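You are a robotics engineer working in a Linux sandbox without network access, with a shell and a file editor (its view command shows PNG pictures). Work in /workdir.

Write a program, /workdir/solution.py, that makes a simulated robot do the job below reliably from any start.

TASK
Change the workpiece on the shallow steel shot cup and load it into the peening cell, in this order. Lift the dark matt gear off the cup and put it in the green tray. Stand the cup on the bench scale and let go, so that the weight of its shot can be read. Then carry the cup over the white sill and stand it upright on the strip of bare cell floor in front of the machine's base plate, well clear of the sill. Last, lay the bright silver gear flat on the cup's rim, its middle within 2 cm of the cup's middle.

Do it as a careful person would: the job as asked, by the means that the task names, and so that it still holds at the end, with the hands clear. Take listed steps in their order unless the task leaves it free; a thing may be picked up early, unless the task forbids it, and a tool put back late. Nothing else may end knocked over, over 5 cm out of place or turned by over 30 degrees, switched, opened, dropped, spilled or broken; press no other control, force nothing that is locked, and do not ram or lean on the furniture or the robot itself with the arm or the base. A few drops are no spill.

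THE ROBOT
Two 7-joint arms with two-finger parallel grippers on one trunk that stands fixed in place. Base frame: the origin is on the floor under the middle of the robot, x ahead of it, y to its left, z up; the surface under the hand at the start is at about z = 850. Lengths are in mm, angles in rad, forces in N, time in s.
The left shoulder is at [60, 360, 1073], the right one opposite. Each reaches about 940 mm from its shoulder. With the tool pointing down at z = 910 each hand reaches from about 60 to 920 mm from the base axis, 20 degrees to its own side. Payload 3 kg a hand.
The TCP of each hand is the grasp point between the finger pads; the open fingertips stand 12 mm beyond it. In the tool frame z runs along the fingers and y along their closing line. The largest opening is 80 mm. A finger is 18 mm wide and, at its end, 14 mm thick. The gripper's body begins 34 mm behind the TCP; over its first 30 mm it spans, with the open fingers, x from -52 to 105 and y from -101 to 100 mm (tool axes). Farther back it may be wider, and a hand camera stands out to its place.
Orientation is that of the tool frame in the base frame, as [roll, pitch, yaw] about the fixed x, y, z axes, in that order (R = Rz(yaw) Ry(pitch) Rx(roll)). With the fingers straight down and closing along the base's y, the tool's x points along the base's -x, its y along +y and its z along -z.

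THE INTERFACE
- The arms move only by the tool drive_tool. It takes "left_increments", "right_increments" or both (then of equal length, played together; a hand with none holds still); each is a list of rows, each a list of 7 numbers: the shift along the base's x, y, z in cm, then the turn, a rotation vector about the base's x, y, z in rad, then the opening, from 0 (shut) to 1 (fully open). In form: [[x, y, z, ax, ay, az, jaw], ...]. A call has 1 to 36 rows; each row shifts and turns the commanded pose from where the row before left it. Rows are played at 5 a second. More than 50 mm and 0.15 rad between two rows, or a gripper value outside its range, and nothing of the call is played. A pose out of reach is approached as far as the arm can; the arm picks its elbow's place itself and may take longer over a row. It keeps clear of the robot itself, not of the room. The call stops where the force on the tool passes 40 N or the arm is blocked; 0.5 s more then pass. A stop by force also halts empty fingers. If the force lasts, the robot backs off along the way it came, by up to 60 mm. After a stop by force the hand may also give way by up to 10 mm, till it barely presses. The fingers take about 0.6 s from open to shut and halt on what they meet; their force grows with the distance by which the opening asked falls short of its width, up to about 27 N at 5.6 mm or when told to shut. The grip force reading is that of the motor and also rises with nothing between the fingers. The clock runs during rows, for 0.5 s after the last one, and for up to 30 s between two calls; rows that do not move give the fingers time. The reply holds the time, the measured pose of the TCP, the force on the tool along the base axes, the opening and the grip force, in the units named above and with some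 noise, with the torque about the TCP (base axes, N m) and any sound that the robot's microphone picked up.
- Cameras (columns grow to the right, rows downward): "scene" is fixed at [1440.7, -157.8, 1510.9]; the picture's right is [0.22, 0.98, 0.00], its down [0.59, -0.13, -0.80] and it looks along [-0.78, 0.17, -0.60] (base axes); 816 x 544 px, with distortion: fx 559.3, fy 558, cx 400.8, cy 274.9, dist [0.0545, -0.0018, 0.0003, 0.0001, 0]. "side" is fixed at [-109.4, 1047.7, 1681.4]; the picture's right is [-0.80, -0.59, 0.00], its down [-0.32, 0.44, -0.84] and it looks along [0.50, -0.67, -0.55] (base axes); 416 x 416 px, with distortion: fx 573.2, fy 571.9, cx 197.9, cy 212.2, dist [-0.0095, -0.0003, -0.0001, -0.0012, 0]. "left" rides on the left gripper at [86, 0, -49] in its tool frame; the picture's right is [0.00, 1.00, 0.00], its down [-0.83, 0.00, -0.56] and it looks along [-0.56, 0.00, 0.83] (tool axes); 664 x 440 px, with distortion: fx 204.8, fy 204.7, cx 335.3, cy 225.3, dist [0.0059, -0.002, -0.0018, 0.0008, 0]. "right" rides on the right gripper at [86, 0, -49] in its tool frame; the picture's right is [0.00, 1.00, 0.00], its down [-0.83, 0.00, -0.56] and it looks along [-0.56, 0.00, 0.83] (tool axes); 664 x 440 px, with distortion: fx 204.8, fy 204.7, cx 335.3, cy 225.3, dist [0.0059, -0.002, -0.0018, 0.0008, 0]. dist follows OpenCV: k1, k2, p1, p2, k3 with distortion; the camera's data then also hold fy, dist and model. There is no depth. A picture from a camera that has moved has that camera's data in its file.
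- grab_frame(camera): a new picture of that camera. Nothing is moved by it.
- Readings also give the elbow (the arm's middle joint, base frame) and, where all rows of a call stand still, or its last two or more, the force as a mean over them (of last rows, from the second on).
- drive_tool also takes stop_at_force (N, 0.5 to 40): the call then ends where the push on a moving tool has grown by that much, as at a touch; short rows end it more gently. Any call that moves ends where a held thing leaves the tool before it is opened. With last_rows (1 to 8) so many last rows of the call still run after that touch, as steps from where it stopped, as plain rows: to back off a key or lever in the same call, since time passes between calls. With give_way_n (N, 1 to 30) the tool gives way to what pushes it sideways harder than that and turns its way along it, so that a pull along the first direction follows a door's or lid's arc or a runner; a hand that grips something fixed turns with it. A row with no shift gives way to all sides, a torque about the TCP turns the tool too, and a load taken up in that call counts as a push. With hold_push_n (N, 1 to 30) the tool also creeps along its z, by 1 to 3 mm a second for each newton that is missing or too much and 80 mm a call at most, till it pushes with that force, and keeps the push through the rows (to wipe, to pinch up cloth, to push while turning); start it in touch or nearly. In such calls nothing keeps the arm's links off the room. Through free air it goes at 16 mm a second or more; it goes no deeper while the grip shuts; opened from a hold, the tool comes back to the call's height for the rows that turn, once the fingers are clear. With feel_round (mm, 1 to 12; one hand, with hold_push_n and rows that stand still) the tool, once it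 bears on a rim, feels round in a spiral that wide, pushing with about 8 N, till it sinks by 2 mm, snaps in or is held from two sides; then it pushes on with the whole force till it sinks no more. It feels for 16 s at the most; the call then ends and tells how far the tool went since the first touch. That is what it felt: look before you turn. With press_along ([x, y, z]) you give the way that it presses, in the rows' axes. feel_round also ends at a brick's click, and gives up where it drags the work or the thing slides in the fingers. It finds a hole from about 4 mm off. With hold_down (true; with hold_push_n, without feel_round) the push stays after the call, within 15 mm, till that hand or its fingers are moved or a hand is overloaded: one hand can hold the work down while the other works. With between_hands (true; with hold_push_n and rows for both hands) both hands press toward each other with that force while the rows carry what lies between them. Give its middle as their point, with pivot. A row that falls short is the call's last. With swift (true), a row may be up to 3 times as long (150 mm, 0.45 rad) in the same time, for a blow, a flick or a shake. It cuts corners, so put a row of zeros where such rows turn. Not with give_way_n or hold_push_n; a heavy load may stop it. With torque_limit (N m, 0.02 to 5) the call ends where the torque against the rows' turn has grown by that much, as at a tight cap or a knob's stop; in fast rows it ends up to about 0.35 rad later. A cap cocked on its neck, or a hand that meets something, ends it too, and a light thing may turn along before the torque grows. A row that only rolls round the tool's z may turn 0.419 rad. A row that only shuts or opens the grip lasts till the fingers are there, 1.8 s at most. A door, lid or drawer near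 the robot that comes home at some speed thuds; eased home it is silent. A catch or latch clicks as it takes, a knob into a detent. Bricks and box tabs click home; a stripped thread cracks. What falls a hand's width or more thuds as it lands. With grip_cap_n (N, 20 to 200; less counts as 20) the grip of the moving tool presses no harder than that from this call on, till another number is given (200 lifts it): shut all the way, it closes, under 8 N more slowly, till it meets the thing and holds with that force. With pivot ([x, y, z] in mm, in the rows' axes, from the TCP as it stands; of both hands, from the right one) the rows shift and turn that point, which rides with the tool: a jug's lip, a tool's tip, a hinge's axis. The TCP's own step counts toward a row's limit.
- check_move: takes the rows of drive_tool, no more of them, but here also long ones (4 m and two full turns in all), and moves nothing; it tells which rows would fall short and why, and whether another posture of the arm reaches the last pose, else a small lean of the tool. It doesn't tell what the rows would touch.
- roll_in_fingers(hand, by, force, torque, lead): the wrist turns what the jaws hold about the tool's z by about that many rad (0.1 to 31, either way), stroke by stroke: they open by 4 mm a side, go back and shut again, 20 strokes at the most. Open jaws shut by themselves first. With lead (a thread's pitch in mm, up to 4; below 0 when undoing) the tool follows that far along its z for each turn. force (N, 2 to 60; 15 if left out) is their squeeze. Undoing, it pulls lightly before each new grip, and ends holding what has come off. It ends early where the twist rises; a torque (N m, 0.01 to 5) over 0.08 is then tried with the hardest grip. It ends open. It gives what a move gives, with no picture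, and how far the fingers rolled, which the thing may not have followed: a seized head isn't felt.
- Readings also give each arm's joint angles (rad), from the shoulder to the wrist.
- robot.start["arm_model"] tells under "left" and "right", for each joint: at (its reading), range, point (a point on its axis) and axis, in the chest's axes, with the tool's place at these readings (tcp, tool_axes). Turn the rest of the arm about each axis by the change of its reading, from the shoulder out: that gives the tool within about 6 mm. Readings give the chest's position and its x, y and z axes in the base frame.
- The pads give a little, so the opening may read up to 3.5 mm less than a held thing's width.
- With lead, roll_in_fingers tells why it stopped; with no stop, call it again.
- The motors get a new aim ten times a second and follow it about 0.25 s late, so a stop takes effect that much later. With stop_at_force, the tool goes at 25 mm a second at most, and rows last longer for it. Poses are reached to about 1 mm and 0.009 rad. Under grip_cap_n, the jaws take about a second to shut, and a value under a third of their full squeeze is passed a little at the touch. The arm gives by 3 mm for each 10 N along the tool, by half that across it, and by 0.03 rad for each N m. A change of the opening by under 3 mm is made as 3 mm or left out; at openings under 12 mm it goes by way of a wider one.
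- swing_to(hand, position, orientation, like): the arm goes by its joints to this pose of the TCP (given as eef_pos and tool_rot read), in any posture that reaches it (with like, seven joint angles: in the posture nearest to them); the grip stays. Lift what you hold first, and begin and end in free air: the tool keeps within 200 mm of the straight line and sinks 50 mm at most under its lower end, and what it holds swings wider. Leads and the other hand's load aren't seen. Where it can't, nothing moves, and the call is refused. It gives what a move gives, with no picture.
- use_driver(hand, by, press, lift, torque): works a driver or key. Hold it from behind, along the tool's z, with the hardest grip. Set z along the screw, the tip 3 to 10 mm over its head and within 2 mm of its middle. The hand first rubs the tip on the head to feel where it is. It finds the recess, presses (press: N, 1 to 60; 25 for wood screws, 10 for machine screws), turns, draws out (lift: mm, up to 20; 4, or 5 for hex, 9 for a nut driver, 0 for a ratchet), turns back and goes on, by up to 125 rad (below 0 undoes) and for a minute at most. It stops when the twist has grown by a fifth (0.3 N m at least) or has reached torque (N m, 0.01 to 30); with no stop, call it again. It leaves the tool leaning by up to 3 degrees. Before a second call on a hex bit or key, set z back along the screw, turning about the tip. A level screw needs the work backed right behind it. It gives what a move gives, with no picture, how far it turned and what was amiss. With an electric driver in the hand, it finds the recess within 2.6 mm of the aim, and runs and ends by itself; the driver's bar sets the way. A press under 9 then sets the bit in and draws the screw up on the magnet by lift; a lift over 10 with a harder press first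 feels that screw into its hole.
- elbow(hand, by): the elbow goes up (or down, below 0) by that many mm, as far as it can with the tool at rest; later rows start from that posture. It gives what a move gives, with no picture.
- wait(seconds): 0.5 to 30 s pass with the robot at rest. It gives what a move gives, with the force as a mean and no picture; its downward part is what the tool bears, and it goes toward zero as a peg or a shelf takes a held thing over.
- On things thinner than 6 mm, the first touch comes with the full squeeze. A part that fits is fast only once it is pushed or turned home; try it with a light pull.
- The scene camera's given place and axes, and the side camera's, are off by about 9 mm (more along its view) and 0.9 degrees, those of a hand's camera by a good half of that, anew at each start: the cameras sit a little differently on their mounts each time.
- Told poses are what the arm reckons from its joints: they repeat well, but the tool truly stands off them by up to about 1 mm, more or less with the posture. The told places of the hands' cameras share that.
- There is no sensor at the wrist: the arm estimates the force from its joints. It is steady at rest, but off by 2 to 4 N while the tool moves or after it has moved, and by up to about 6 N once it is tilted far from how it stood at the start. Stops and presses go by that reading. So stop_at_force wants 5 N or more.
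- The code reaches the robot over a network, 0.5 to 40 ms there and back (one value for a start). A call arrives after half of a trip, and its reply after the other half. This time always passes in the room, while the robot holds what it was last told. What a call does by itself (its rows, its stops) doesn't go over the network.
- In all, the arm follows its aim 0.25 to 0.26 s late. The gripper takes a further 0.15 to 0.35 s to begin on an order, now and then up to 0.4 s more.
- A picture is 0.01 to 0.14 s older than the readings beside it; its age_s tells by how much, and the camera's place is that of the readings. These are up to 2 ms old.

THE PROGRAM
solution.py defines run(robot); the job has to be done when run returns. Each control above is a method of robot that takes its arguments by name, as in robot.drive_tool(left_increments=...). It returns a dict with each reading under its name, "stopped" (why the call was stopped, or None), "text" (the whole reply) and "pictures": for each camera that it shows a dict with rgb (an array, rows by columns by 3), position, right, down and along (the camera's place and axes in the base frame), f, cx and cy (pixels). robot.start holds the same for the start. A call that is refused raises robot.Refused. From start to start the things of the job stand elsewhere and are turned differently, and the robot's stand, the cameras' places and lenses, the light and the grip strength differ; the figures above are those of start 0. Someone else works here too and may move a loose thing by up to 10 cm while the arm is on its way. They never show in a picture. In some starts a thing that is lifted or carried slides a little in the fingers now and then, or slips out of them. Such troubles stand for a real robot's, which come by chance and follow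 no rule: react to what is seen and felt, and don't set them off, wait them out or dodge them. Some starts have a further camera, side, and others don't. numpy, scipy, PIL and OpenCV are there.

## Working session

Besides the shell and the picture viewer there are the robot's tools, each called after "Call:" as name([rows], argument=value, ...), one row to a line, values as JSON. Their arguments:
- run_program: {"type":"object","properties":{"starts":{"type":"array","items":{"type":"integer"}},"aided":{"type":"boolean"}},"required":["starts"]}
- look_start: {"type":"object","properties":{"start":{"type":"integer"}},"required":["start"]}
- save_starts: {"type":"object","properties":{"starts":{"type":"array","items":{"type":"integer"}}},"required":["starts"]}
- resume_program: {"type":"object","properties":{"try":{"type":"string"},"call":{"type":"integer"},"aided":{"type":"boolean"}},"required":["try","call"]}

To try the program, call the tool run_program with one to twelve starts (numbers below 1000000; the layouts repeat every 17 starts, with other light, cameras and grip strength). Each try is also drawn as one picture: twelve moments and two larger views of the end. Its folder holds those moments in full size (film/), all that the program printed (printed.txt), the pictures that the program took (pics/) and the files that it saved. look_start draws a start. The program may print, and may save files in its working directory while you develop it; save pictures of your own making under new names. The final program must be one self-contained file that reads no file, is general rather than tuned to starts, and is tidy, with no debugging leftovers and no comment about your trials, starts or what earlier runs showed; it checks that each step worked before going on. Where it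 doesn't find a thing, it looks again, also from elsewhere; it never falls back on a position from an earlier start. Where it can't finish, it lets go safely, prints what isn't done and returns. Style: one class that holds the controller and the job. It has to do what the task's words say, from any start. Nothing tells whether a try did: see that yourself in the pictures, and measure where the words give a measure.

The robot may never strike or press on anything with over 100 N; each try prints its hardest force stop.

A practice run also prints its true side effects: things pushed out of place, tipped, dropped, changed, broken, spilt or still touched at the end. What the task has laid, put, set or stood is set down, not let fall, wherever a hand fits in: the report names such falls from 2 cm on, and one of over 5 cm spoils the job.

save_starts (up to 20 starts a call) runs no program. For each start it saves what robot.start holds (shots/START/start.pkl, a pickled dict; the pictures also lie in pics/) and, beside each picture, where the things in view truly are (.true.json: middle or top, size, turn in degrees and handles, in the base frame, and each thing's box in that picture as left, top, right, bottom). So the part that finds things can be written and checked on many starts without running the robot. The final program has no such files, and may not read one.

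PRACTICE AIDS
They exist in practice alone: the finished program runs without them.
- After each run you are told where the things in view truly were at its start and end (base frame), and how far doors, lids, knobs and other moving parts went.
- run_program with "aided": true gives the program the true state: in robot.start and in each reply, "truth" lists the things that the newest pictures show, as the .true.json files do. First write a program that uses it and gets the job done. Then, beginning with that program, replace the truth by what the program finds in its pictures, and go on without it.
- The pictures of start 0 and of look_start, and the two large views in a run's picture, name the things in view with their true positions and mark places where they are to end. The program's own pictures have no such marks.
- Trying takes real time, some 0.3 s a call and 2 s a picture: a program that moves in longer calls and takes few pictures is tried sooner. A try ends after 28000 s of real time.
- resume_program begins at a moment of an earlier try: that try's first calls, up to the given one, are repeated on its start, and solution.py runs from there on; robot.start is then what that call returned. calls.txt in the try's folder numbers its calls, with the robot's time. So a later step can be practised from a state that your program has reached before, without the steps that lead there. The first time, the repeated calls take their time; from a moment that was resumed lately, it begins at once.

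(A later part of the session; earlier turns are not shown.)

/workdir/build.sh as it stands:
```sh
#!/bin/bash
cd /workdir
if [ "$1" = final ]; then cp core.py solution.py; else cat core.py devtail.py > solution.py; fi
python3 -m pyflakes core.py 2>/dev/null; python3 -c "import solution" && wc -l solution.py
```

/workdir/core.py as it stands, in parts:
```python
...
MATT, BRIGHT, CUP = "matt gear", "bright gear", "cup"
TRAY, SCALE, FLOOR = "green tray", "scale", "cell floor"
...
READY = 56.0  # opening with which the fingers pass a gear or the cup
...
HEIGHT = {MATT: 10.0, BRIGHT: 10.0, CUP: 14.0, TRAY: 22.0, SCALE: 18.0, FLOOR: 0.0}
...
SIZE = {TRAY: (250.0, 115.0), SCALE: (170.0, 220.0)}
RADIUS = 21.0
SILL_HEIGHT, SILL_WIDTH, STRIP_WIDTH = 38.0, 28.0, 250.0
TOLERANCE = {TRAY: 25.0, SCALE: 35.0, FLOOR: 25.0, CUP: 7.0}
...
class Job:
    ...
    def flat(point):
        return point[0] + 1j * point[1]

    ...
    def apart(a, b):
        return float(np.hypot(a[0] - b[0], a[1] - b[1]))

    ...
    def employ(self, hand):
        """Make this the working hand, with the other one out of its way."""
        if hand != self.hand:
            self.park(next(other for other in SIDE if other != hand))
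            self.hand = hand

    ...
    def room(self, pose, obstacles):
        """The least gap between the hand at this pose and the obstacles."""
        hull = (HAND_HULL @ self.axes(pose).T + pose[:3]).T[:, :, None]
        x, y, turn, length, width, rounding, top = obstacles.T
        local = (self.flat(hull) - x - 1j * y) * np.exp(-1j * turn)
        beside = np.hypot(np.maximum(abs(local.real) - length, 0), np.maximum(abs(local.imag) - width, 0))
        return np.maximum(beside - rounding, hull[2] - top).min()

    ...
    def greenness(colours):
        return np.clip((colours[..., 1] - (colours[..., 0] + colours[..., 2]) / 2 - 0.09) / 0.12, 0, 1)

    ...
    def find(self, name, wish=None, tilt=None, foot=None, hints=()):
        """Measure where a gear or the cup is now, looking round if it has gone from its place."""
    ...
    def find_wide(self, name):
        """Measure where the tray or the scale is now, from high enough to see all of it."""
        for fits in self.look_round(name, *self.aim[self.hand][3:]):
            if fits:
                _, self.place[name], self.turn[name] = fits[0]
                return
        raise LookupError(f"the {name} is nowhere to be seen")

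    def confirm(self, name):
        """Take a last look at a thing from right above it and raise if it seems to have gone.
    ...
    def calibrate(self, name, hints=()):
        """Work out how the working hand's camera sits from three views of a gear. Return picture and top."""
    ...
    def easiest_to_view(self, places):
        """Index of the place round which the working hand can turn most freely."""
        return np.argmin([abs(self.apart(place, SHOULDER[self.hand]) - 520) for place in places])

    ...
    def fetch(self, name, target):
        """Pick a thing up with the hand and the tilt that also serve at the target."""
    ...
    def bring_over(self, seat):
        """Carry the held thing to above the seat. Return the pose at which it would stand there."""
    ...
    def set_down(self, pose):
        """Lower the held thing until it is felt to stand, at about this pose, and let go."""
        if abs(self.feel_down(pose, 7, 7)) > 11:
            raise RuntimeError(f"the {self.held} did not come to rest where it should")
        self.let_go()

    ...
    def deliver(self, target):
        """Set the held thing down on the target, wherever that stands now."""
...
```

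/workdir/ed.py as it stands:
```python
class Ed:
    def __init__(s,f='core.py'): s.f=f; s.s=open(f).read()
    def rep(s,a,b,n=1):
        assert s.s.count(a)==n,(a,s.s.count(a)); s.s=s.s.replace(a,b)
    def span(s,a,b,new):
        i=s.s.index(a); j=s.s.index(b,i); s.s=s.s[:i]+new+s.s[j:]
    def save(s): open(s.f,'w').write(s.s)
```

```bash
cd /workdir; grep -h CONFIRM runs/007_*/log.txt | sort | cut -c1-90; sed -n '/== transfer matt/,/== transfer cup scale/p' runs/007_start59/log.txt | cut -c1-330
```

```text
    CONFIRM bright gear ['0.52 off [0.5 0.  0. ]']
    CONFIRM bright gear ['0.62 off [0. 1. 0.]']
    CONFIRM bright gear ['0.67 off [-0.5  0.   0. ]']
    CONFIRM bright gear ['0.70 off [0.  0.5 0. ]']
    CONFIRM bright gear ['0.75 off [1. 0. 0.]']
    CONFIRM bright gear ['0.77 off [0.5 0.5 0. ]']
    CONFIRM cup ['0.59 off [ 0.7 -0.1  0. ]']
    CONFIRM cup ['0.62 off [ 1.1 -0.1  0. ]']
    CONFIRM cup ['0.65 off [0.3 1.1 0. ]']
    CONFIRM cup ['0.69 off [ 0.7 -0.1  0. ]']
    CONFIRM cup ['0.69 off [0.7 1.5 0. ]']
    CONFIRM cup ['0.72 off [0.7 0.7 0. ]']
    CONFIRM cup ['0.72 off [0.7 0.7 0. ]']
    CONFIRM cup ['0.73 off [ 1.1 -0.5  0. ]']
    CONFIRM cup ['0.73 off [0.7 0.3 0. ]']
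    CONFIRM cup ['0.74 off [-0.5  0.7  0. ]']
    CONFIRM cup ['0.75 off [-0.5  0.7  0. ]']
    CONFIRM cup ['0.77 off [-0.5 -0.1  0. ]']
    CONFIRM cup ['0.79 off [ 1.1 -0.5  0. ]']
    CONFIRM cup ['0.81 off [-0.1 -0.5  0. ]']
    CONFIRM cup ['0.81 off [-1.3  0.7  0. ]']
    CONFIRM cup ['0.83 off [-0.1  1.1  0. ]']
    CONFIRM cup ['0.85 off [-0.1 -0.1  0. ]']
    CONFIRM cup ['0.86 off [-0.1  0.3  0. ]']
    CONFIRM green tray ['0.92 off [ 0. -3.  0.]']
    CONFIRM green tray ['0.93 off [0. 0. 0.]']
    CONFIRM green tray ['0.94 off [-3.  0.  0.]']
    CONFIRM green tray ['0.94 off [0. 0. 0.]']
    CONFIRM green tray ['0.94 off [0. 0. 0.]']
    CONFIRM green tray ['0.94 off [0. 0. 0.]']
    CONFIRM matt gear ['0.63 off [-0.5  0.5  0. ]']
    CONFIRM matt gear ['0.67 off [-0.5  0.5  0. ]']
    CONFIRM matt gear ['0.67 off [0.5 0.5 0. ]']
    CONFIRM matt gear ['0.68 off [0.5 0.  0. ]']
    CONFIRM matt gear ['0.72 off [0.5 0.5 0. ]']
    CONFIRM matt gear ['0.73 off [0.5 0.5 0. ]']
    CONFIRM matt gear ['0.74 off [0.5 0.  0. ]']
    CONFIRM matt gear ['0.75 off [0.  0.5 0. ]']
    CONFIRM matt gear ['0.75 off [0. 0. 0.]']
    CONFIRM matt gear ['0.76 off [0.  0.5 0. ]']
    CONFIRM matt gear ['0.76 off [0. 0. 0.]']
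    CONFIRM scale ['0.45 off [-3.3  1.7  0. ]']
    CONFIRM scale ['0.57 off [-0.8 -0.8  0. ]']
    CONFIRM scale ['0.58 off [-0.8 -0.8  0. ]']
    CONFIRM scale ['0.64 off [-3.3  1.7  0. ]']
    CONFIRM scale ['0.66 off [-0.8  1.7  0. ]']
    CONFIRM scale ['0.68 off [ 1.7 -0.8  0. ]']
== transfer matt gear green tray bench 849.9 sill 682 [-332.  298.] {'green tray': [529.5, -373.8, 871.9], 'scale': [353.6, 183.4, 867.9], 'matt gear': [449.4, -100.1, 873.9], 'bright gear': [325.3, -316.0, 859.9], 'cup': [449.4, -100.1, 863.9]}
    plan matt gear [ 529.52 -373.78  853.9 ] cost 17 right tilt 0.00 yaw 0.49
#19 t26.8 drive_tool r n8 [483.2, -82.2, 942.6] rot[-3.14  0.   -2.65] w56.0 g0 F[-0.8, -1.1, 0.3]   
  #20 picture right 
    recognise matt gear guess [ 449.41 -100.1   873.9 ] -> [449.28 -99.72 873.84] ['0.77@[ 449. -100.  874.]']
    plan matt gear [ 529.52 -373.78  853.9 ] cost 17 right tilt 0.00 yaw 0.49
#21 t28.1 drive_tool r n2 [449.0, -99.9, 924.4] rot[-3.14  0.   -2.65] w56.0 g0 F[1.2, -0.1, 0.1]   
#22 t29.4 drive_tool r n4 [449.2, -100.0, 897.1] rot[-3.14  0.   -2.65] w56.0 g0 F[0.0, 0.4, 0.8]   
  #23 picture right 
    CONFIRM matt gear ['0.67 off [0.5 0.5 0. ]']
#24 t31.2 drive_tool r n6 [449.1, -100.0, 872.3] rot[-3.14  0.   -2.65] w56.0 g0 F[0.0, 0.8, 0.2] touch  
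#25 t33.6 drive_tool r n17 [449.1, -99.7, 862.4] rot[-3.14  0.   -2.65] w56.0 g0 F[-0.1, 0.1, 0.7] touch stopped in row 10 (right hand):  
#26 t34.5 drive_tool r n2 [449.3, -99.9, 865.0] rot[-3.14  0.   -2.65] w56.0 g0 F[-0.7, 0.0, -0.8]   
    felt bench 849.9 -> 850.4 [-5.96  3.48 -5.59]
#27 t35.9 drive_tool r n4 [449.0, -99.8, 878.9] rot[-3.14  0.   -2.65] w56.0 g0 F[-1.0, -0.3, -1.6] touch  
#28 t37.5 drive_tool r n1 [449.0, -99.8, 878.9] rot[-3.14  0.   -2.65] w37.3 g24 F[-1.0, -0.1, -1.3]   
#29 t39.0 drive_tool r n5 [448.9, -100.0, 904.9] rot[-3.14  0.   -2.65] w37.3 g23 F[-1.7, -0.2, -3.4]   
#30 t41.5 drive_tool r n14 [518.4, -312.2, 992.4] rot[ 3.14  0.   -2.5 ] w0.0 g7 F[-1.5, 2.3, -1.6]  stopped in row 11 (right hand): the held thing left the tool; the commanded pose is now the measured one ['heard: thud']
#31 t42.5 wait   
   OFF right [-19.08  56.06 -22.6   -0.03  -0.  ] stretch 417 [0.009, -0.154, 0.094, 2.464, 0.024, 0.831, -0.552]
PRINT Trying again: the matt gear slipped out of the fingers.
#32 t43.5 drive_tool r n2 [517.9, -311.8, 992.2] rot[ 3.14  0.   -2.5 ] w0.0 g17 F[-1.2, 2.1, -1.0]   
    plan matt gear [ 529.52 -373.78  854.4 ] cost 27 right tilt 0.00 yaw 0.80
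#33 t44.9 drive_tool r n4 [544.2, -284.5, 934.3] rot[ 3.14  0.   -2.33] w56.3 g0 F[-2.3, 0.9, -0.1]   
  #34 picture right 
    recognise matt gear guess [ 518.4 -312.2  864.4] -> [ 518.78 -284.52  865.87] ['0.87@[ 519. -285.  866.]', '0.20@[ 623. -275.  870.]', '0.20@[ 479. -288.  902.]']
#35 t47.1 drive_tool r n7 [526.3, -246.8, 936.0] rot[ 3.14 -0.   -1.77] w56.3 g0 F[-0.5, -1.5, -1.3]   
  #36 picture right 
    recognise matt gear guess [ 518.78 -284.52  865.87] -> [ 518.87 -284.4   865.48] ['0.87@[ 519. -284.  865.]', '0.20@[ 484. -279.  896.]']
    plan matt gear [ 529.52 -373.78  854.4 ] cost 66 right tilt 0.00 yaw 0.86
#37 t49.3 drive_tool r n6 [518.0, -284.3, 925.1] rot[ 3.14 -0.   -2.27] w56.3 g0 F[-0.6, 2.2, 0.6]   
#38 t50.8 drive_tool r n5 [518.6, -283.9, 888.2] rot[ 3.14 -0.   -2.28] w56.3 g0 F[-0.8, 0.3, 0.0]   
  #39 picture right 
    CONFIRM matt gear ['0.73 off [0.5 0.5 0. ]']
#40 t52.1 drive_tool r n6 [518.4, -283.9, 884.0] rot[ 3.13 -0.   -2.27] w56.3 g0 F[-1.2, -0.9, 0.5] touch stopped in row 4 (right hand):  
PRINT Trying again: a finger met something beside the matt gear.
#41 t53.7 drive_tool r n5 [517.8, -283.8, 925.2] rot[ 3.14 -0.   -2.28] w56.3 g0 F[-1.5, 0.6, -2.0]   
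    plan matt gear [ 529.52 -373.78  854.4 ] cost 64 right tilt 0.00 yaw 0.86
#42 t54.8 drive_tool r n2 [543.0, -255.0, 934.0] rot[ 3.14 -0.   -2.28] w56.3 g0 F[-1.7, 0.4, -1.4]   
  #43 picture right 
    recognise matt gear guess [ 518.91 -283.99  864.4 ] -> [ 518.93 -284.23  865.27] ['0.87@[ 519. -284.  865.]', '0.23@[ 477. -268.  877.]', '0.18@[ 542. -254.  862.]', '0.19@[ 565. -322.  891.]']
    plan matt gear [ 529.52 -373.78  854.4 ] cost 55 right tilt 0.00 yaw 1.06
#44 t56.7 drive_tool r n4 [518.6, -284.3, 925.4] rot[ 3.14  0.   -2.08] w56.3 g0 F[0.2, 1.6, -1.1]   
#45 t58.2 drive_tool r n5 [518.6, -284.3, 888.5] rot[ 3.14  0.   -2.08] w56.3 g0 F[-0.7, 1.2, 0.7]   
  #46 picture right 
    CONFIRM matt gear ['0.75 off [0.  0.5 0. ]']
#47 t59.6 drive_tool r n6 [518.9, -284.4, 883.8] rot[ 3.14  0.   -2.08] w56.2 g0 F[-0.2, -1.1, 1.7] touch stopped in row 4 (right hand):  
PRINT Trying again: a finger met something beside the matt gear.
#48 t61.1 drive_tool r n5 [518.1, -284.5, 924.8] rot[ 3.14  0.   -2.08] w56.3 g0 F[-0.2, -0.5, -2.5]   
    plan matt gear [ 529.52 -373.78  854.4 ] cost 54 right tilt 0.00 yaw 1.06
#49 t62.3 drive_tool r n2 [537.2, -250.7, 933.6] rot[ 3.14  0.   -2.08] w56.3 g0 F[-1.2, -0.6, -0.7]   
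  #50 picture right 
    recognise matt gear guess [ 519.12 -283.95  864.4 ] -> [ 518.87 -283.99  865.49] ['0.87@[ 519. -284.  865.]', '0.21@[ 473. -264.  865.]', '0.19@[ 602. -230.  879.]', '0.21@[ 541. -255.  865.]', '0.16@[ 596. -314.  851.]']
    plan matt gear [ 529.52 -373.78  854.4 ] cost 56 right tilt 0.00 yaw 1.16
#51 t63.7 drive_tool r n2 [518.0, -283.5, 924.8] rot[ 3.14  0.   -1.98] w56.3 g0 F[-0.3, 1.7, -0.4]   
#52 t65.2 drive_tool r n5 [518.1, -283.5, 888.0] rot[ 3.14  0.   -1.98] w56.3 g0 F[0.0, 0.0, 1.0]   
  #53 picture right 
    CONFIRM matt gear ['0.76 off [0. 0. 0.]']
#54 t66.5 drive_tool r n6 [518.4, -283.7, 883.7] rot[ 3.13  0.   -1.98] w56.2 g0 F[-0.7, 0.0, 2.2] touch stopped in row 4 (right hand):  
PRINT Trying again: a finger met something beside the matt gear.
#55 t68.1 drive_tool r n5 [518.2, -283.6, 925.1] rot[ 3.14  0.   -1.98] w56.3 g0 F[-0.2, 0.3, -1.9]   
    plan matt gear [ 529.52 -373.78  854.4 ] cost 56 right tilt 0.00 yaw 1.16
#56 t69.2 drive_tool r n2 [533.2, -248.1, 933.7] rot[ 3.14  0.   -1.98] w56.3 g0 F[-1.5, -1.6, -0.7]   
  #57 picture right 
    recognise matt gear guess [ 519.03 -283.6   864.4 ] -> [ 518.82 -284.22  865.41] ['0.87@[ 519. -284.  865.]', '0.21@[ 540. -256.  866.]', '0.23@[ 478. -272.  883.]', '0.19@[ 595. -222.  879.]']
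    plan matt gear [ 529.52 -373.78  854.4 ] cost 55 right tilt 0.00 yaw 1.46
#58 t71.3 drive_tool r n5 [518.0, -284.3, 925.3] rot[ 3.14  0.   -1.68] w56.3 g0 F[-0.9, 1.4, -1.6]   
#59 t72.8 drive_tool r n5 [517.7, -283.9, 888.4] rot[ 3.14  0.   -1.68] w56.3 g0 F[-0.5, 0.9, 1.8]   
  #60 picture right 
    CONFIRM matt gear ['0.75 off [0. 0. 0.]']
#61 t74.5 drive_tool r n6 [518.1, -283.8, 867.7] rot[ 3.14  0.   -1.68] w56.3 g0 F[0.1, 0.5, 1.1] touch  
#62 t76.4 drive_tool r n1 [518.1, -283.8, 867.9] rot[ 3.14  0.   -1.68] w39.3 g23 F[0.1, 0.2, 0.9]   
#63 t78.1 drive_tool r n6 [518.0, -284.1, 904.0] rot[ 3.14  0.   -1.68] w39.3 g23 F[0.1, -0.3, -4.0]   
#64 t80.2 drive_tool r n8 [529.1, -363.7, 1013.8] rot[ 3.14 -0.01 -1.67] w39.3 g23 F[-0.3, 0.0, -2.3]   
  #65 picture right 
    sightings green tray ['0.88@[ 534. -376.  872.]', '0.71@[ 537. -409.  872.]']
#66 t82.3 drive_tool r n7 [529.7, -251.9, 1013.5] rot[ 3.14  0.   -1.67] w39.3 g23 F[-0.9, 0.5, -1.6]   
#67 t85.8 drive_tool r n15 [532.5, -252.1, 903.4] rot[3.14 0.   2.91] w37.2 g22 F[-1.7, 1.1, -0.8]   
#68 t87.8 drive_tool r n7 [532.6, -376.1, 903.7] rot[3.14 0.   2.91] w37.2 g23 F[-1.7, 1.6, -1.4]   
  #69 picture right 
    CONFIRM green tray ['0.92 off [ 0. -3.  0.]']
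#70 t89.5 drive_tool r n6 [532.6, -375.8, 876.3] rot[3.14 0.   2.91] w37.2 g23 F[-1.8, -0.8, 0.0] touch  
#71 t91.6 drive_tool r n11 [532.3, -375.7, 868.6] rot[3.14 0.   2.91] w37.2 g22 F[-0.6, 1.0, 1.4] touch stopped in row 8 (right hand):  
#72 t92.6 wait   
   OFF right [-1.25  0.05  7.8  -0.   -0.  ] stretch 386 [-0.089, 0.148, 0.054, 2.496, -0.009, 0.496, 0.206]
#73 t93.7 drive_tool r n1 [532.3, -375.6, 868.6] rot[3.14 0.   2.91] w56.2 g0 F[-0.8, 0.7, 0.9]   
#74 t95.3 drive_tool r n5 [532.1, -375.6, 913.6] rot[3.14 0.   2.91] w56.2 g0 F[-1.7, -0.8, -1.1]   
#75 t96.2 drive_tool r n2 [531.9, -375.7, 925.7] rot[3.14 0.   2.91] w56.2 g0 F[-1.3, -0.4, -0.8]   
#76 t97.7 drive_tool r n5 [565.5, -395.9, 934.6] rot[ 3.14 -0.    2.61] w56.2 g0 F[-2.0, -0.3, -0.4]   
  #77 picture right 
    recognise matt gear guess [ 533.55 -375.75  865.2 ] -> [ 532.87 -375.7   865.31] ['0.87@[ 533. -376.  865.]', '0.19@[ 597. -466.  869.]']
#78 t99.5 drive_tool r n5 [527.4, -372.5, 1052.3] rot[3.14 0.   2.61] w56.2 g0 F[-0.4, -1.4, -1.4]   
  #79 picture right 
    sightings green tray ['0.93@[ 538. -378.  872.]']
== rests matt gear [ 533.2  -375.83  864.4 ] seat [ 537.57 -377.73  854.4 ]
== transfer cup scale bench 850.4 sill 682 [-332.  298.] {'green tray': [537.6, -377.7, 872.4], 'scale': [353.6, 183.4, 868.4], 'matt gear': [533.2, -375.8, 864.4], 'bright gear': [325.3, -316.0, 860.4], 'cup': [449.3, -99.7, 864.4]}
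```

```bash
cd /workdir; sed -n '/== transfer matt/,/== transfer cup scale/p' runs/007_start60/log.txt | cut -c1-330
```

```text
== transfer matt gear green tray bench 847.8 sill 737 [-343.  263.] {'green tray': [377.0, -329.1, 869.8], 'scale': [381.8, 125.9, 865.8], 'matt gear': [435.8, -40.3, 871.8], 'bright gear': [364.2, -115.4, 857.8], 'cup': [435.8, -40.3, 861.8]}
    plan matt gear [ 377.02 -329.08  851.78] cost 38 right tilt 0.17 yaw 2.30
#35 t45.5 drive_tool r n5 [403.0, -4.0, 941.4] rot[ 3.14 -0.17 -0.84] w55.9 g0 F[-0.1, -0.8, -1.3]   
  #36 picture right 
    recognise matt gear guess [435.83 -40.31 871.78] -> [435.99 -40.58 871.39] ['0.74@[436. -41. 871.]', '0.24@[390.  50. 858.]', '0.20@[510.  64. 842.]']
    plan matt gear [ 377.02 -329.08  851.78] cost 37 right tilt 0.17 yaw 2.30
#37 t47.2 drive_tool r n4 [435.9, -40.7, 922.2] rot[-3.14 -0.17 -0.84] w55.9 g0 F[-0.4, -0.3, -0.9]   
#38 t48.6 drive_tool r n4 [435.7, -41.0, 896.5] rot[ 3.14 -0.17 -0.84] w55.9 g0 F[0.0, -1.1, -1.2]   
  #39 picture right 
    CONFIRM matt gear ['0.76 off [0.  0.5 0. ]']
#40 t50.4 drive_tool r n6 [435.8, -40.3, 871.3] rot[-3.14 -0.17 -0.84] w55.9 g0 F[0.7, -1.0, -0.8] touch  
#41 t52.5 drive_tool r n17 [435.9, -40.6, 864.0] rot[ 3.14 -0.17 -0.84] w55.9 g0 F[1.3, -1.3, -1.0] touch stopped in row 8 (right hand):  
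#42 t53.8 drive_tool r n12 [436.0, -40.5, 864.0] rot[-3.14 -0.17 -0.84] w55.9 g0 F[0.9, -1.8, -0.1] touch stopped in row 3 (right hand):  
#43 t54.7 drive_tool r n2 [435.8, -40.6, 866.2] rot[ 3.14 -0.17 -0.84] w55.9 g0 F[0.8, -2.0, -1.0]   
    felt bench 847.8 -> 850.6 [-2.5   4.51 -7.51]
#44 t56.0 drive_tool r n4 [435.5, -40.2, 880.0] rot[ 3.14 -0.17 -0.84] w55.9 g0 F[-0.4, -1.1, -1.5] touch  
#45 t57.7 drive_tool r n1 [435.5, -40.1, 879.9] rot[ 3.14 -0.17 -0.84] w39.8 g33 F[-0.4, -1.2, -1.3]   
#46 t59.2 drive_tool r n5 [435.4, -40.7, 906.1] rot[ 3.14 -0.17 -0.84] w40.5 g0 F[0.2, -1.9, -1.2]   
#47 t59.7 drive_tool r n13 [435.9, -42.6, 907.6] rot[-3.14 -0.17 -0.85] w9.0 g0 F[0.4, -1.1, -0.9]  stopped in row 1 (right hand): the held thing left the tool; the commanded pose is now the measured one 
#48 t60.7 wait   
   OFF right [  46.82  255.72 -109.1     1.1    -0.  ] stretch 310 [0.269, 0.119, 0.461, 2.409, -0.374, 0.66, -1.269]
PRINT Trying again: the matt gear slipped out of the fingers.
#49 t62.0 drive_tool r n4 [435.3, -42.6, 925.8] rot[ 3.14 -0.17 -0.85] w0.0 g26 F[0.3, -0.5, -0.9]   
    plan matt gear [ 377.02 -329.08  854.62] cost 39 right tilt 0.17 yaw 2.30
#50 t63.6 drive_tool r n4 [403.3, -6.7, 930.4] rot[-3.14 -0.17 -0.84] w56.1 g0 F[0.2, -0.9, -0.5]   
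  #51 picture right 
    recognise matt gear guess [435.9  -42.6  860.62] -> [436.01 -41.49 874.06] ['0.77@[436. -41. 874.]', '0.22@[379.  44. 872.]', '0.19@[514.  69. 837.]']
    plan matt gear [ 377.02 -329.08  854.62] cost 37 right tilt 0.17 yaw 2.40
#52 t65.3 drive_tool r n4 [436.1, -41.5, 925.3] rot[-3.14 -0.17 -0.74] w56.1 g0 F[-0.3, 0.5, 0.3]   
#53 t66.7 drive_tool r n4 [435.8, -41.3, 899.8] rot[-3.14 -0.17 -0.74] w56.1 g0 F[0.1, -0.3, -1.3]   
  #54 picture right 
    CONFIRM matt gear ['0.74 off [0.5 0.  0. ]']
#55 t68.2 drive_tool r n5 [436.1, -41.4, 880.1] rot[-3.14 -0.17 -0.74] w56.1 g0 F[-0.6, 0.3, -0.1] touch  
#56 t69.9 drive_tool r n1 [436.1, -41.5, 880.1] rot[-3.14 -0.17 -0.74] w39.9 g34 F[-1.0, 0.1, -0.1]   
#57 t71.4 drive_tool r n5 [435.9, -41.7, 906.0] rot[-3.14 -0.17 -0.74] w39.9 g34 F[0.5, -1.2, -2.0]   
#58 t74.6 drive_tool r n13 [388.9, -298.4, 1016.2] rot[-3.14 -0.17 -1.94] w39.9 g34 F[0.0, -0.2, -1.6]   
  #59 picture right 
    sightings green tray ['0.88@[ 381. -337.  873.]']
#60 t76.8 drive_tool r n7 [380.8, -336.4, 906.8] rot[ 3.14 -0.18 -2.57] w39.9 g34 F[-0.6, 0.5, -1.1]   
  #61 picture right 
    CONFIRM green tray ['0.94 off [-3.  0.  0.]']
#62 t78.6 drive_tool r n6 [381.0, -336.4, 879.7] rot[ 3.14 -0.17 -2.57] w39.9 g34 F[0.8, 0.4, -1.1] touch  
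#63 t80.7 drive_tool r n11 [381.0, -336.4, 870.1] rot[ 3.14 -0.17 -2.57] w39.9 g34 F[0.2, -0.6, -0.1] touch stopped in row 8 (right hand):  
#64 t81.7 wait   
   OFF right [-0.05  0.65  6.6   0.   -0.  ] stretch 267 [-0.157, -0.18, 0.272, 2.869, -0.052, 0.604, -0.422]
#65 t82.9 drive_tool r n1 [381.0, -336.4, 870.2] rot[ 3.14 -0.17 -2.57] w55.9 g0 F[0.3, -0.7, 0.4]   
#66 t84.4 drive_tool r n5 [380.4, -336.3, 915.4] rot[ 3.14 -0.17 -2.57] w55.9 g0 F[0.7, -0.7, -0.9]   
#67 t85.4 drive_tool r n2 [380.2, -336.3, 925.4] rot[ 3.14 -0.17 -2.57] w55.9 g0 F[0.0, -0.6, -0.5]   
#68 t86.7 drive_tool r n4 [421.4, -310.8, 934.3] rot[ 3.14 -0.17 -2.57] w55.9 g0 F[0.5, -0.6, -0.6]   
  #69 picture right 
    recognise matt gear guess [ 381.05 -337.05  864.22] -> [ 381.13 -335.74  864.26] ['0.87@[ 381. -336.  864.]', '0.19@[ 321. -329.  892.]']
#70 t88.5 drive_tool r n5 [402.6, -322.7, 1052.2] rot[ 3.14 -0.17 -2.57] w55.9 g0 F[-0.4, 0.6, -0.3]   
  #71 picture right 
    sightings green tray ['0.94@[ 379. -339.  873.]']
== rests matt gear [ 381.08 -335.78  864.62] seat [ 379.07 -339.03  854.62]
== transfer cup scale bench 850.6 sill 737 [-343.  263.] {'green tray': [379.1, -339.0, 872.6], 'scale': [381.8, 125.9, 868.6], 'matt gear': [381.1, -335.8, 864.6], 'bright gear': [364.2, -115.4, 860.6], 'cup': [436.1, -41.6, 864.6]}
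```

```bash
cd /workdir; cat > e2.py <<'EOF'
from ed import Ed
e=Ed()
e.rep("READY = 56.0","READY = 52.0")
e.rep('''    [(x, side * y, z) for side in (-1, 1) for x in (-9, 9) for y, z in ((28, 12), (42, 12), (50, -10))]
''','''    [(x, side * (READY / 2 + y), z) for side in (-1, 1) for x in (-9, -3, 3, 9)
     for y, z in ((0, 12), (5, 12), (9, 12), (14, 12), (22, -10))]
''')
e.rep("TOLERANCE = {TRAY: 25.0,","TOLERANCE = {TRAY: 125.0,")
e.rep("TRAY: 0.7, SCALE: 0.45}","TRAY: 0.7, SCALE: 0.4}")
e.rep('''        self.clutter = np.zeros(0, complex)
''','''        self.blocked = []  # places and yaws at which a finger met something
        self.clutter = np.zeros(0, complex)
''')
e.span("        rim = self.outlines[TRAY]","        found.append((self.sill - SILL_WIDTH",'''        rim = self.bench + HEIGHT[TRAY]
        edges = self.clutter[abs(abs(self.clutter - self.flat(place)) - RADIUS - 77) < 70]
        found = [(edge.real, edge.imag, 0, 0, 0, 2, rim) for edge in edges]
        half_length, half_width = np.array(SIZE[TRAY]) / 2 - 2
        for offset in (half_length, -half_length, 1j * half_width, -1j * half_width):
            wall = self.flat(self.place[TRAY]) + offset * np.exp(1j * self.turn[TRAY])
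            extent = (0, half_width) if offset.real else (half_length, 0)
            found.append((wall.real, wall.imag, self.turn[TRAY], *extent, 3, rim))
''')
e.rep('''        found.append((self.sill - SILL_WIDTH / 2, 0, 0, SILL_WIDTH / 2 + 5, 2000, 0, self.bench + SILL_HEIGHT))
''','''        found.append((self.sill - SILL_WIDTH / 2, 0, 0, 0, 2000, SILL_WIDTH / 2 + 5, self.bench + SILL_HEIGHT))
''')
e.rep('''                cost += 200 / (2 + np.clip(min(self.room(pose, obstacles) for pose in poses), 0, 25))
''','''                room = min(self.room(pose, obstacles) for pose in poses)
                cost += 200 / (2 + np.clip(room, 0, 25)) - 10 * min(room, 0)
                cost += sum(150 * np.cos(yaw - tried) ** 16 for tried in blocked)
''')
e.rep('''        options = []
        for yaw in self.azimuth''','''        blocked = [yaw for spot, yaw in self.blocked if foot is not None and self.apart(spot, place) < 8]
        options = []
        for yaw in self.azimuth''')
e.rep('''        coloured = ndimage.binary_opening(np.ptp(tint, axis=2) > 0.3, iterations=2)
''','''        coloured = ndimage.binary_opening((np.ptp(tint, axis=2) > 0.3) & (self.greenness(colours) < 0.3), iterations=2)
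''')
e.rep('''"""Remember the edges of the coloured things, trays and the like, around a place."""''','''"""Remember the edges of the coloured things around a place, other than the green tray."""''')
e.rep('''            self.employ(hand)
            if hand not in self.mount_error:
                self.calibrate((MATT, BRIGHT)[self.easiest_to_view([self.place[MATT], self.place[BRIGHT]])])
            self.find(name, yaw''','''            self.employ(hand)
            if hand not in self.mount_error:
                self.calibrate((MATT, BRIGHT)[self.easiest_to_view([self.place[MATT], self.place[BRIGHT]])])
            if target in SIZE and not looks:
                self.find_wide(target)
            self.find(name, yaw''')
e.rep('''                raise RuntimeError(f"a finger met something beside the {name}")''','''                self.blocked.append((self.place[name], yaw))
                raise RuntimeError(f"a finger met something beside the {name}")''')
e.span("    def deliver","    def transfer",'''    def deliver(self, target):
        """Carry the held thing low to the target, wherever that stands now, and set it down."""
        if target == CUP:
            self.find(target, foot=self.seat(target)[2])
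        elif target in SIZE and self.doubted.get(target) is self.place[target]:
            self.find_wide(target)
        pose = self.bring_over(self.seat(target))
        if target != FLOOR:
            self.confirm(target)
        self.set_down(pose)

    def rests_on(self, name, target):
        """Look whether a thing rests on the target, at the height that this gives it."""
        if target in SIZE:
            self.find_wide(target)
        self.find(name)
        place, seat = self.place[name], self.seat(target)
        return self.apart(place, seat) < TOLERANCE[target] and abs(place[2] - HEIGHT[name] - seat[2]) < 2

''')
e.rep('''        for _ in range(8):
            try:
                if not self.held:
                    self.fetch(name, target)
''','''        for attempt in range(9):
            try:
                if not self.held:
                    if attempt > 4 and self.rests_on(name, target):
                        return
                    self.fetch(name, target)
''')
e.save()
EOF
python3 e2.py && ./build.sh; sed -n '1,/== transfer matt/p' runs/007_start60/log.txt | grep -v "sightings scale\|sightings green" | cut -c1-200
```

```text
993 solution.py
#1 t1.8 drive_tool l n6 [520.1, 240.0, 1159.2] rot[3.14 0.26 3.14] w80.0 g0 F[-0.6, -1.6, 1.7] r n6 [520.4, -199.8, 1160.2] rot[3.14 0.26 3.14] w80.0 g0 F[0.4, -0.5, -1.1]   
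  #2 picture left 
  #3 picture right 
#4 t4.3 drive_tool l n9 [480.5, 120.0, 1069.3] rot[ 3.14 -0.35 -3.14] w80.0 g0 F[-0.4, 0.5, -1.0] r n9 [480.5, -460.8, 1069.8] rot[ 3.14 -0.34  3.14] w80.0 g0 F[1.5, 1.0, 0.0]   
  #5 picture left 
  #6 picture right 
    sightings matt gear ['0.61@[332. -54. 867.]', '0.59@[431. -41. 878.]']
    sightings matt gear []
#7 t9.0 drive_tool l n9 [439.7, 360.5, 1080.1] rot[-3.14 -0.35 -3.14] w80.0 g0 F[1.5, 0.2, -0.7] r n9 [480.0, -169.9, 1069.3] rot[-3.14 -0.35  3.14] w80.0 g0 F[0.7, -0.7, -1.1]   
  #8 picture left 
  #9 picture right 
    sightings matt gear []
    sightings matt gear ['0.66@[435. -38. 867.]', '0.61@[333. -49. 844.]']
#10 t14.0 drive_tool l n10 [300.4, 640.6, 1150.1] rot[-3.14  0.    3.14] w80.0 g0 F[0.6, -1.4, 0.0]   
#11 t16.0 drive_tool r n7 [497.5, -44.4, 936.8] rot[ 3.14 -0.4   3.06] w55.9 g0 F[0.6, -1.3, -0.3]   
  #12 picture right 
    recognise matt gear guess [434.64 -38.36 867.13] -> [432.94 -36.72 866.92] ['0.78@[332. -51. 851.]', '0.58@[433. -37. 867.]', '0.21@[386.  34. 891.]', '0.20@[419.  46. 861.]']
#13 t19.0 drive_tool r n11 [457.1, -6.3, 936.5] rot[ 3.14  0.   -2.22] w55.9 g0 F[1.8, -0.6, 0.1]   
  #14 picture right 
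    recognise matt gear guess [432.94 -36.72 866.92] -> [433.64 -38.85 865.29] ['0.82@[434. -39. 865.]', '0.60@[333. -53. 852.]', '0.24@[391.  54. 853.]']
#15 t21.8 drive_tool r n10 [412.7, 20.9, 935.0] rot[ 3.14 -0.4  -1.23] w55.9 g0 F[-0.2, -0.6, -0.3]   
  #16 picture right 
    recognise matt gear guess [433.64 -38.85 865.29] -> [334.04 -58.2  851.19] ['0.86@[334. -58. 851.]', '0.58@[435. -44. 866.]', '0.25@[391.  45. 853.]', '0.20@[442.  26. 891.]']
#17 t23.7 drive_tool r n5 [312.0, 0.9, 924.7] rot[-3.14 -0.4  -1.21] w55.9 g0 F[1.1, -0.9, -1.9]   
  #18 picture right 
    recognise matt gear guess [334.04 -58.2  851.19] -> [335.26 -59.41 851.51] ['0.77@[436. -45. 866.]', '0.71@[335. -59. 852.]', '0.23@[372.  33. 874.]', '0.22@[292. -32. 905.]', '0.18@[272. -66. 875
#19 t26.4 drive_tool r n9 [368.2, -5.9, 924.5] rot[-3.14 -0.4  -2.11] w55.9 g0 F[0.2, -1.6, -0.4]   
  #20 picture right 
    recognise matt gear guess [335.26 -59.41 851.51] -> [331.82 -56.71 850.62] ['0.68@[432. -43. 867.]', '0.83@[332. -57. 851.]', '0.22@[367.  26. 888.]']
#21 t29.4 drive_tool r n11 [314.6, -22.1, 925.3] rot[-3.14 -0.   -1.1 ] w55.9 g0 F[1.2, -1.0, -1.5]   
  #22 picture right 
    recognise matt gear guess [331.82 -56.71 850.62] -> [334.01 -57.13 852.17] ['0.78@[435. -43. 865.]', '0.86@[334. -57. 852.]', '0.22@[300. -64. 858.]', '0.22@[371.  17. 882.]']
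#23 t32.1 drive_tool r n9 [274.2, -37.6, 924.8] rot[ 3.14 -0.4  -0.3 ] w55.9 g0 F[0.7, -0.4, -1.0]   
  #24 picture right 
    recognise matt gear guess [334.01 -57.13 852.17] -> [ 366.37 -119.25  851.51] ['0.83@[ 366. -119.  852.]', '0.43@[439. -45. 867.]', '0.24@[402.  47. 851.]', '0.18@[303. -71. 873.]', '0.20@[287. -2
#25 t33.7 drive_tool r n4 [313.2, -84.7, 924.3] rot[-3.14 -0.4  -0.58] w55.9 g0 F[0.1, -1.0, -1.2]   
  #26 picture right 
    recognise matt gear guess [ 366.37 -119.25  851.51] -> [ 366.37 -118.82  851.05] ['0.79@[439. -44. 866.]', '0.71@[ 366. -119.  851.]']
#27 t36.6 drive_tool r n10 [366.1, -56.5, 925.2] rot[ 3.14 -0.4  -1.57] w55.9 g0 F[0.3, -1.2, -1.3]   
  #28 picture right 
    recognise matt gear guess [ 366.37 -118.82  851.05] -> [ 362.2  -118.12  851.61] ['0.85@[ 362. -118.  852.]', '0.59@[435. -44. 867.]', '0.22@[309. -77. 878.]']
#29 t39.6 drive_tool r n11 [329.8, -97.4, 925.1] rot[ 3.14  0.   -0.56] w55.9 g0 F[-0.4, 0.2, -1.5]   
  #30 picture right 
    recognise matt gear guess [ 362.2  -118.12  851.61] -> [ 363.13 -117.59  851.79] ['0.76@[436. -43. 865.]', '0.86@[ 363. -118.  852.]', '0.18@[ 335. -212.  884.]']
#31 t41.6 drive_tool r n5 [309.8, -83.4, 925.2] rot[ 3.14 -0.4  -0.57] w55.9 g0 F[0.3, -0.4, -0.8]   
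  #32 picture right 
    recognise matt gear guess [ 363.13 -117.59  851.79] -> [ 365.86 -118.14  851.74] ['0.78@[439. -44. 866.]', '0.66@[ 366. -118.  852.]', '0.19@[ 285. -113.  864.]']
    calibrated right [-2.09  3.5  -5.14] [-0.1   0.05  0.02] [ 364.24 -115.4   857.78]
#33 t43.5 drive_tool r n5 [402.0, -18.5, 937.1] rot[-3.14  0.   -0.53] w55.9 g0 F[0.0, 0.5, -0.5]   
  #34 picture right 
    recognise bright gear guess [434.64 -38.36 867.13] -> [435.68 -40.24 871.35] ['0.81@[436. -40. 871.]', '0.22@[395.  27. 890.]']
== transfer matt gear green tray bench 847.8 sill 737 [-343.  263.] {'green tray': [377.0, -329.1, 869.8], 'scale': [381.8, 125.9, 865.8], 'matt gear': [435.8, -40.3, 871.8], 'bright gear': [364.2, -1
```

```bash
cd /workdir; cat > e3.py <<'EOF'
from ed import Ed
e=Ed()
e.rep("fit[0] - self.apart(fit[1], guess) / 400)[1]","fit[0] - self.apart(fit[1], guess) / 100)[1]")
e.rep('''        step = first[1][2] - second[1][2]
''','''        if abs(first[1][2] - second[1][2]) < HEIGHT[CUP] / 2:  # perhaps one gear, moved and so met twice
            first = self.find(MATT, tilt=0.0, hints=gears)
        step = first[1][2] - second[1][2]
''')
e.save()
EOF
python3 e3.py && ./build.sh
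```

```text
995 solution.py
```

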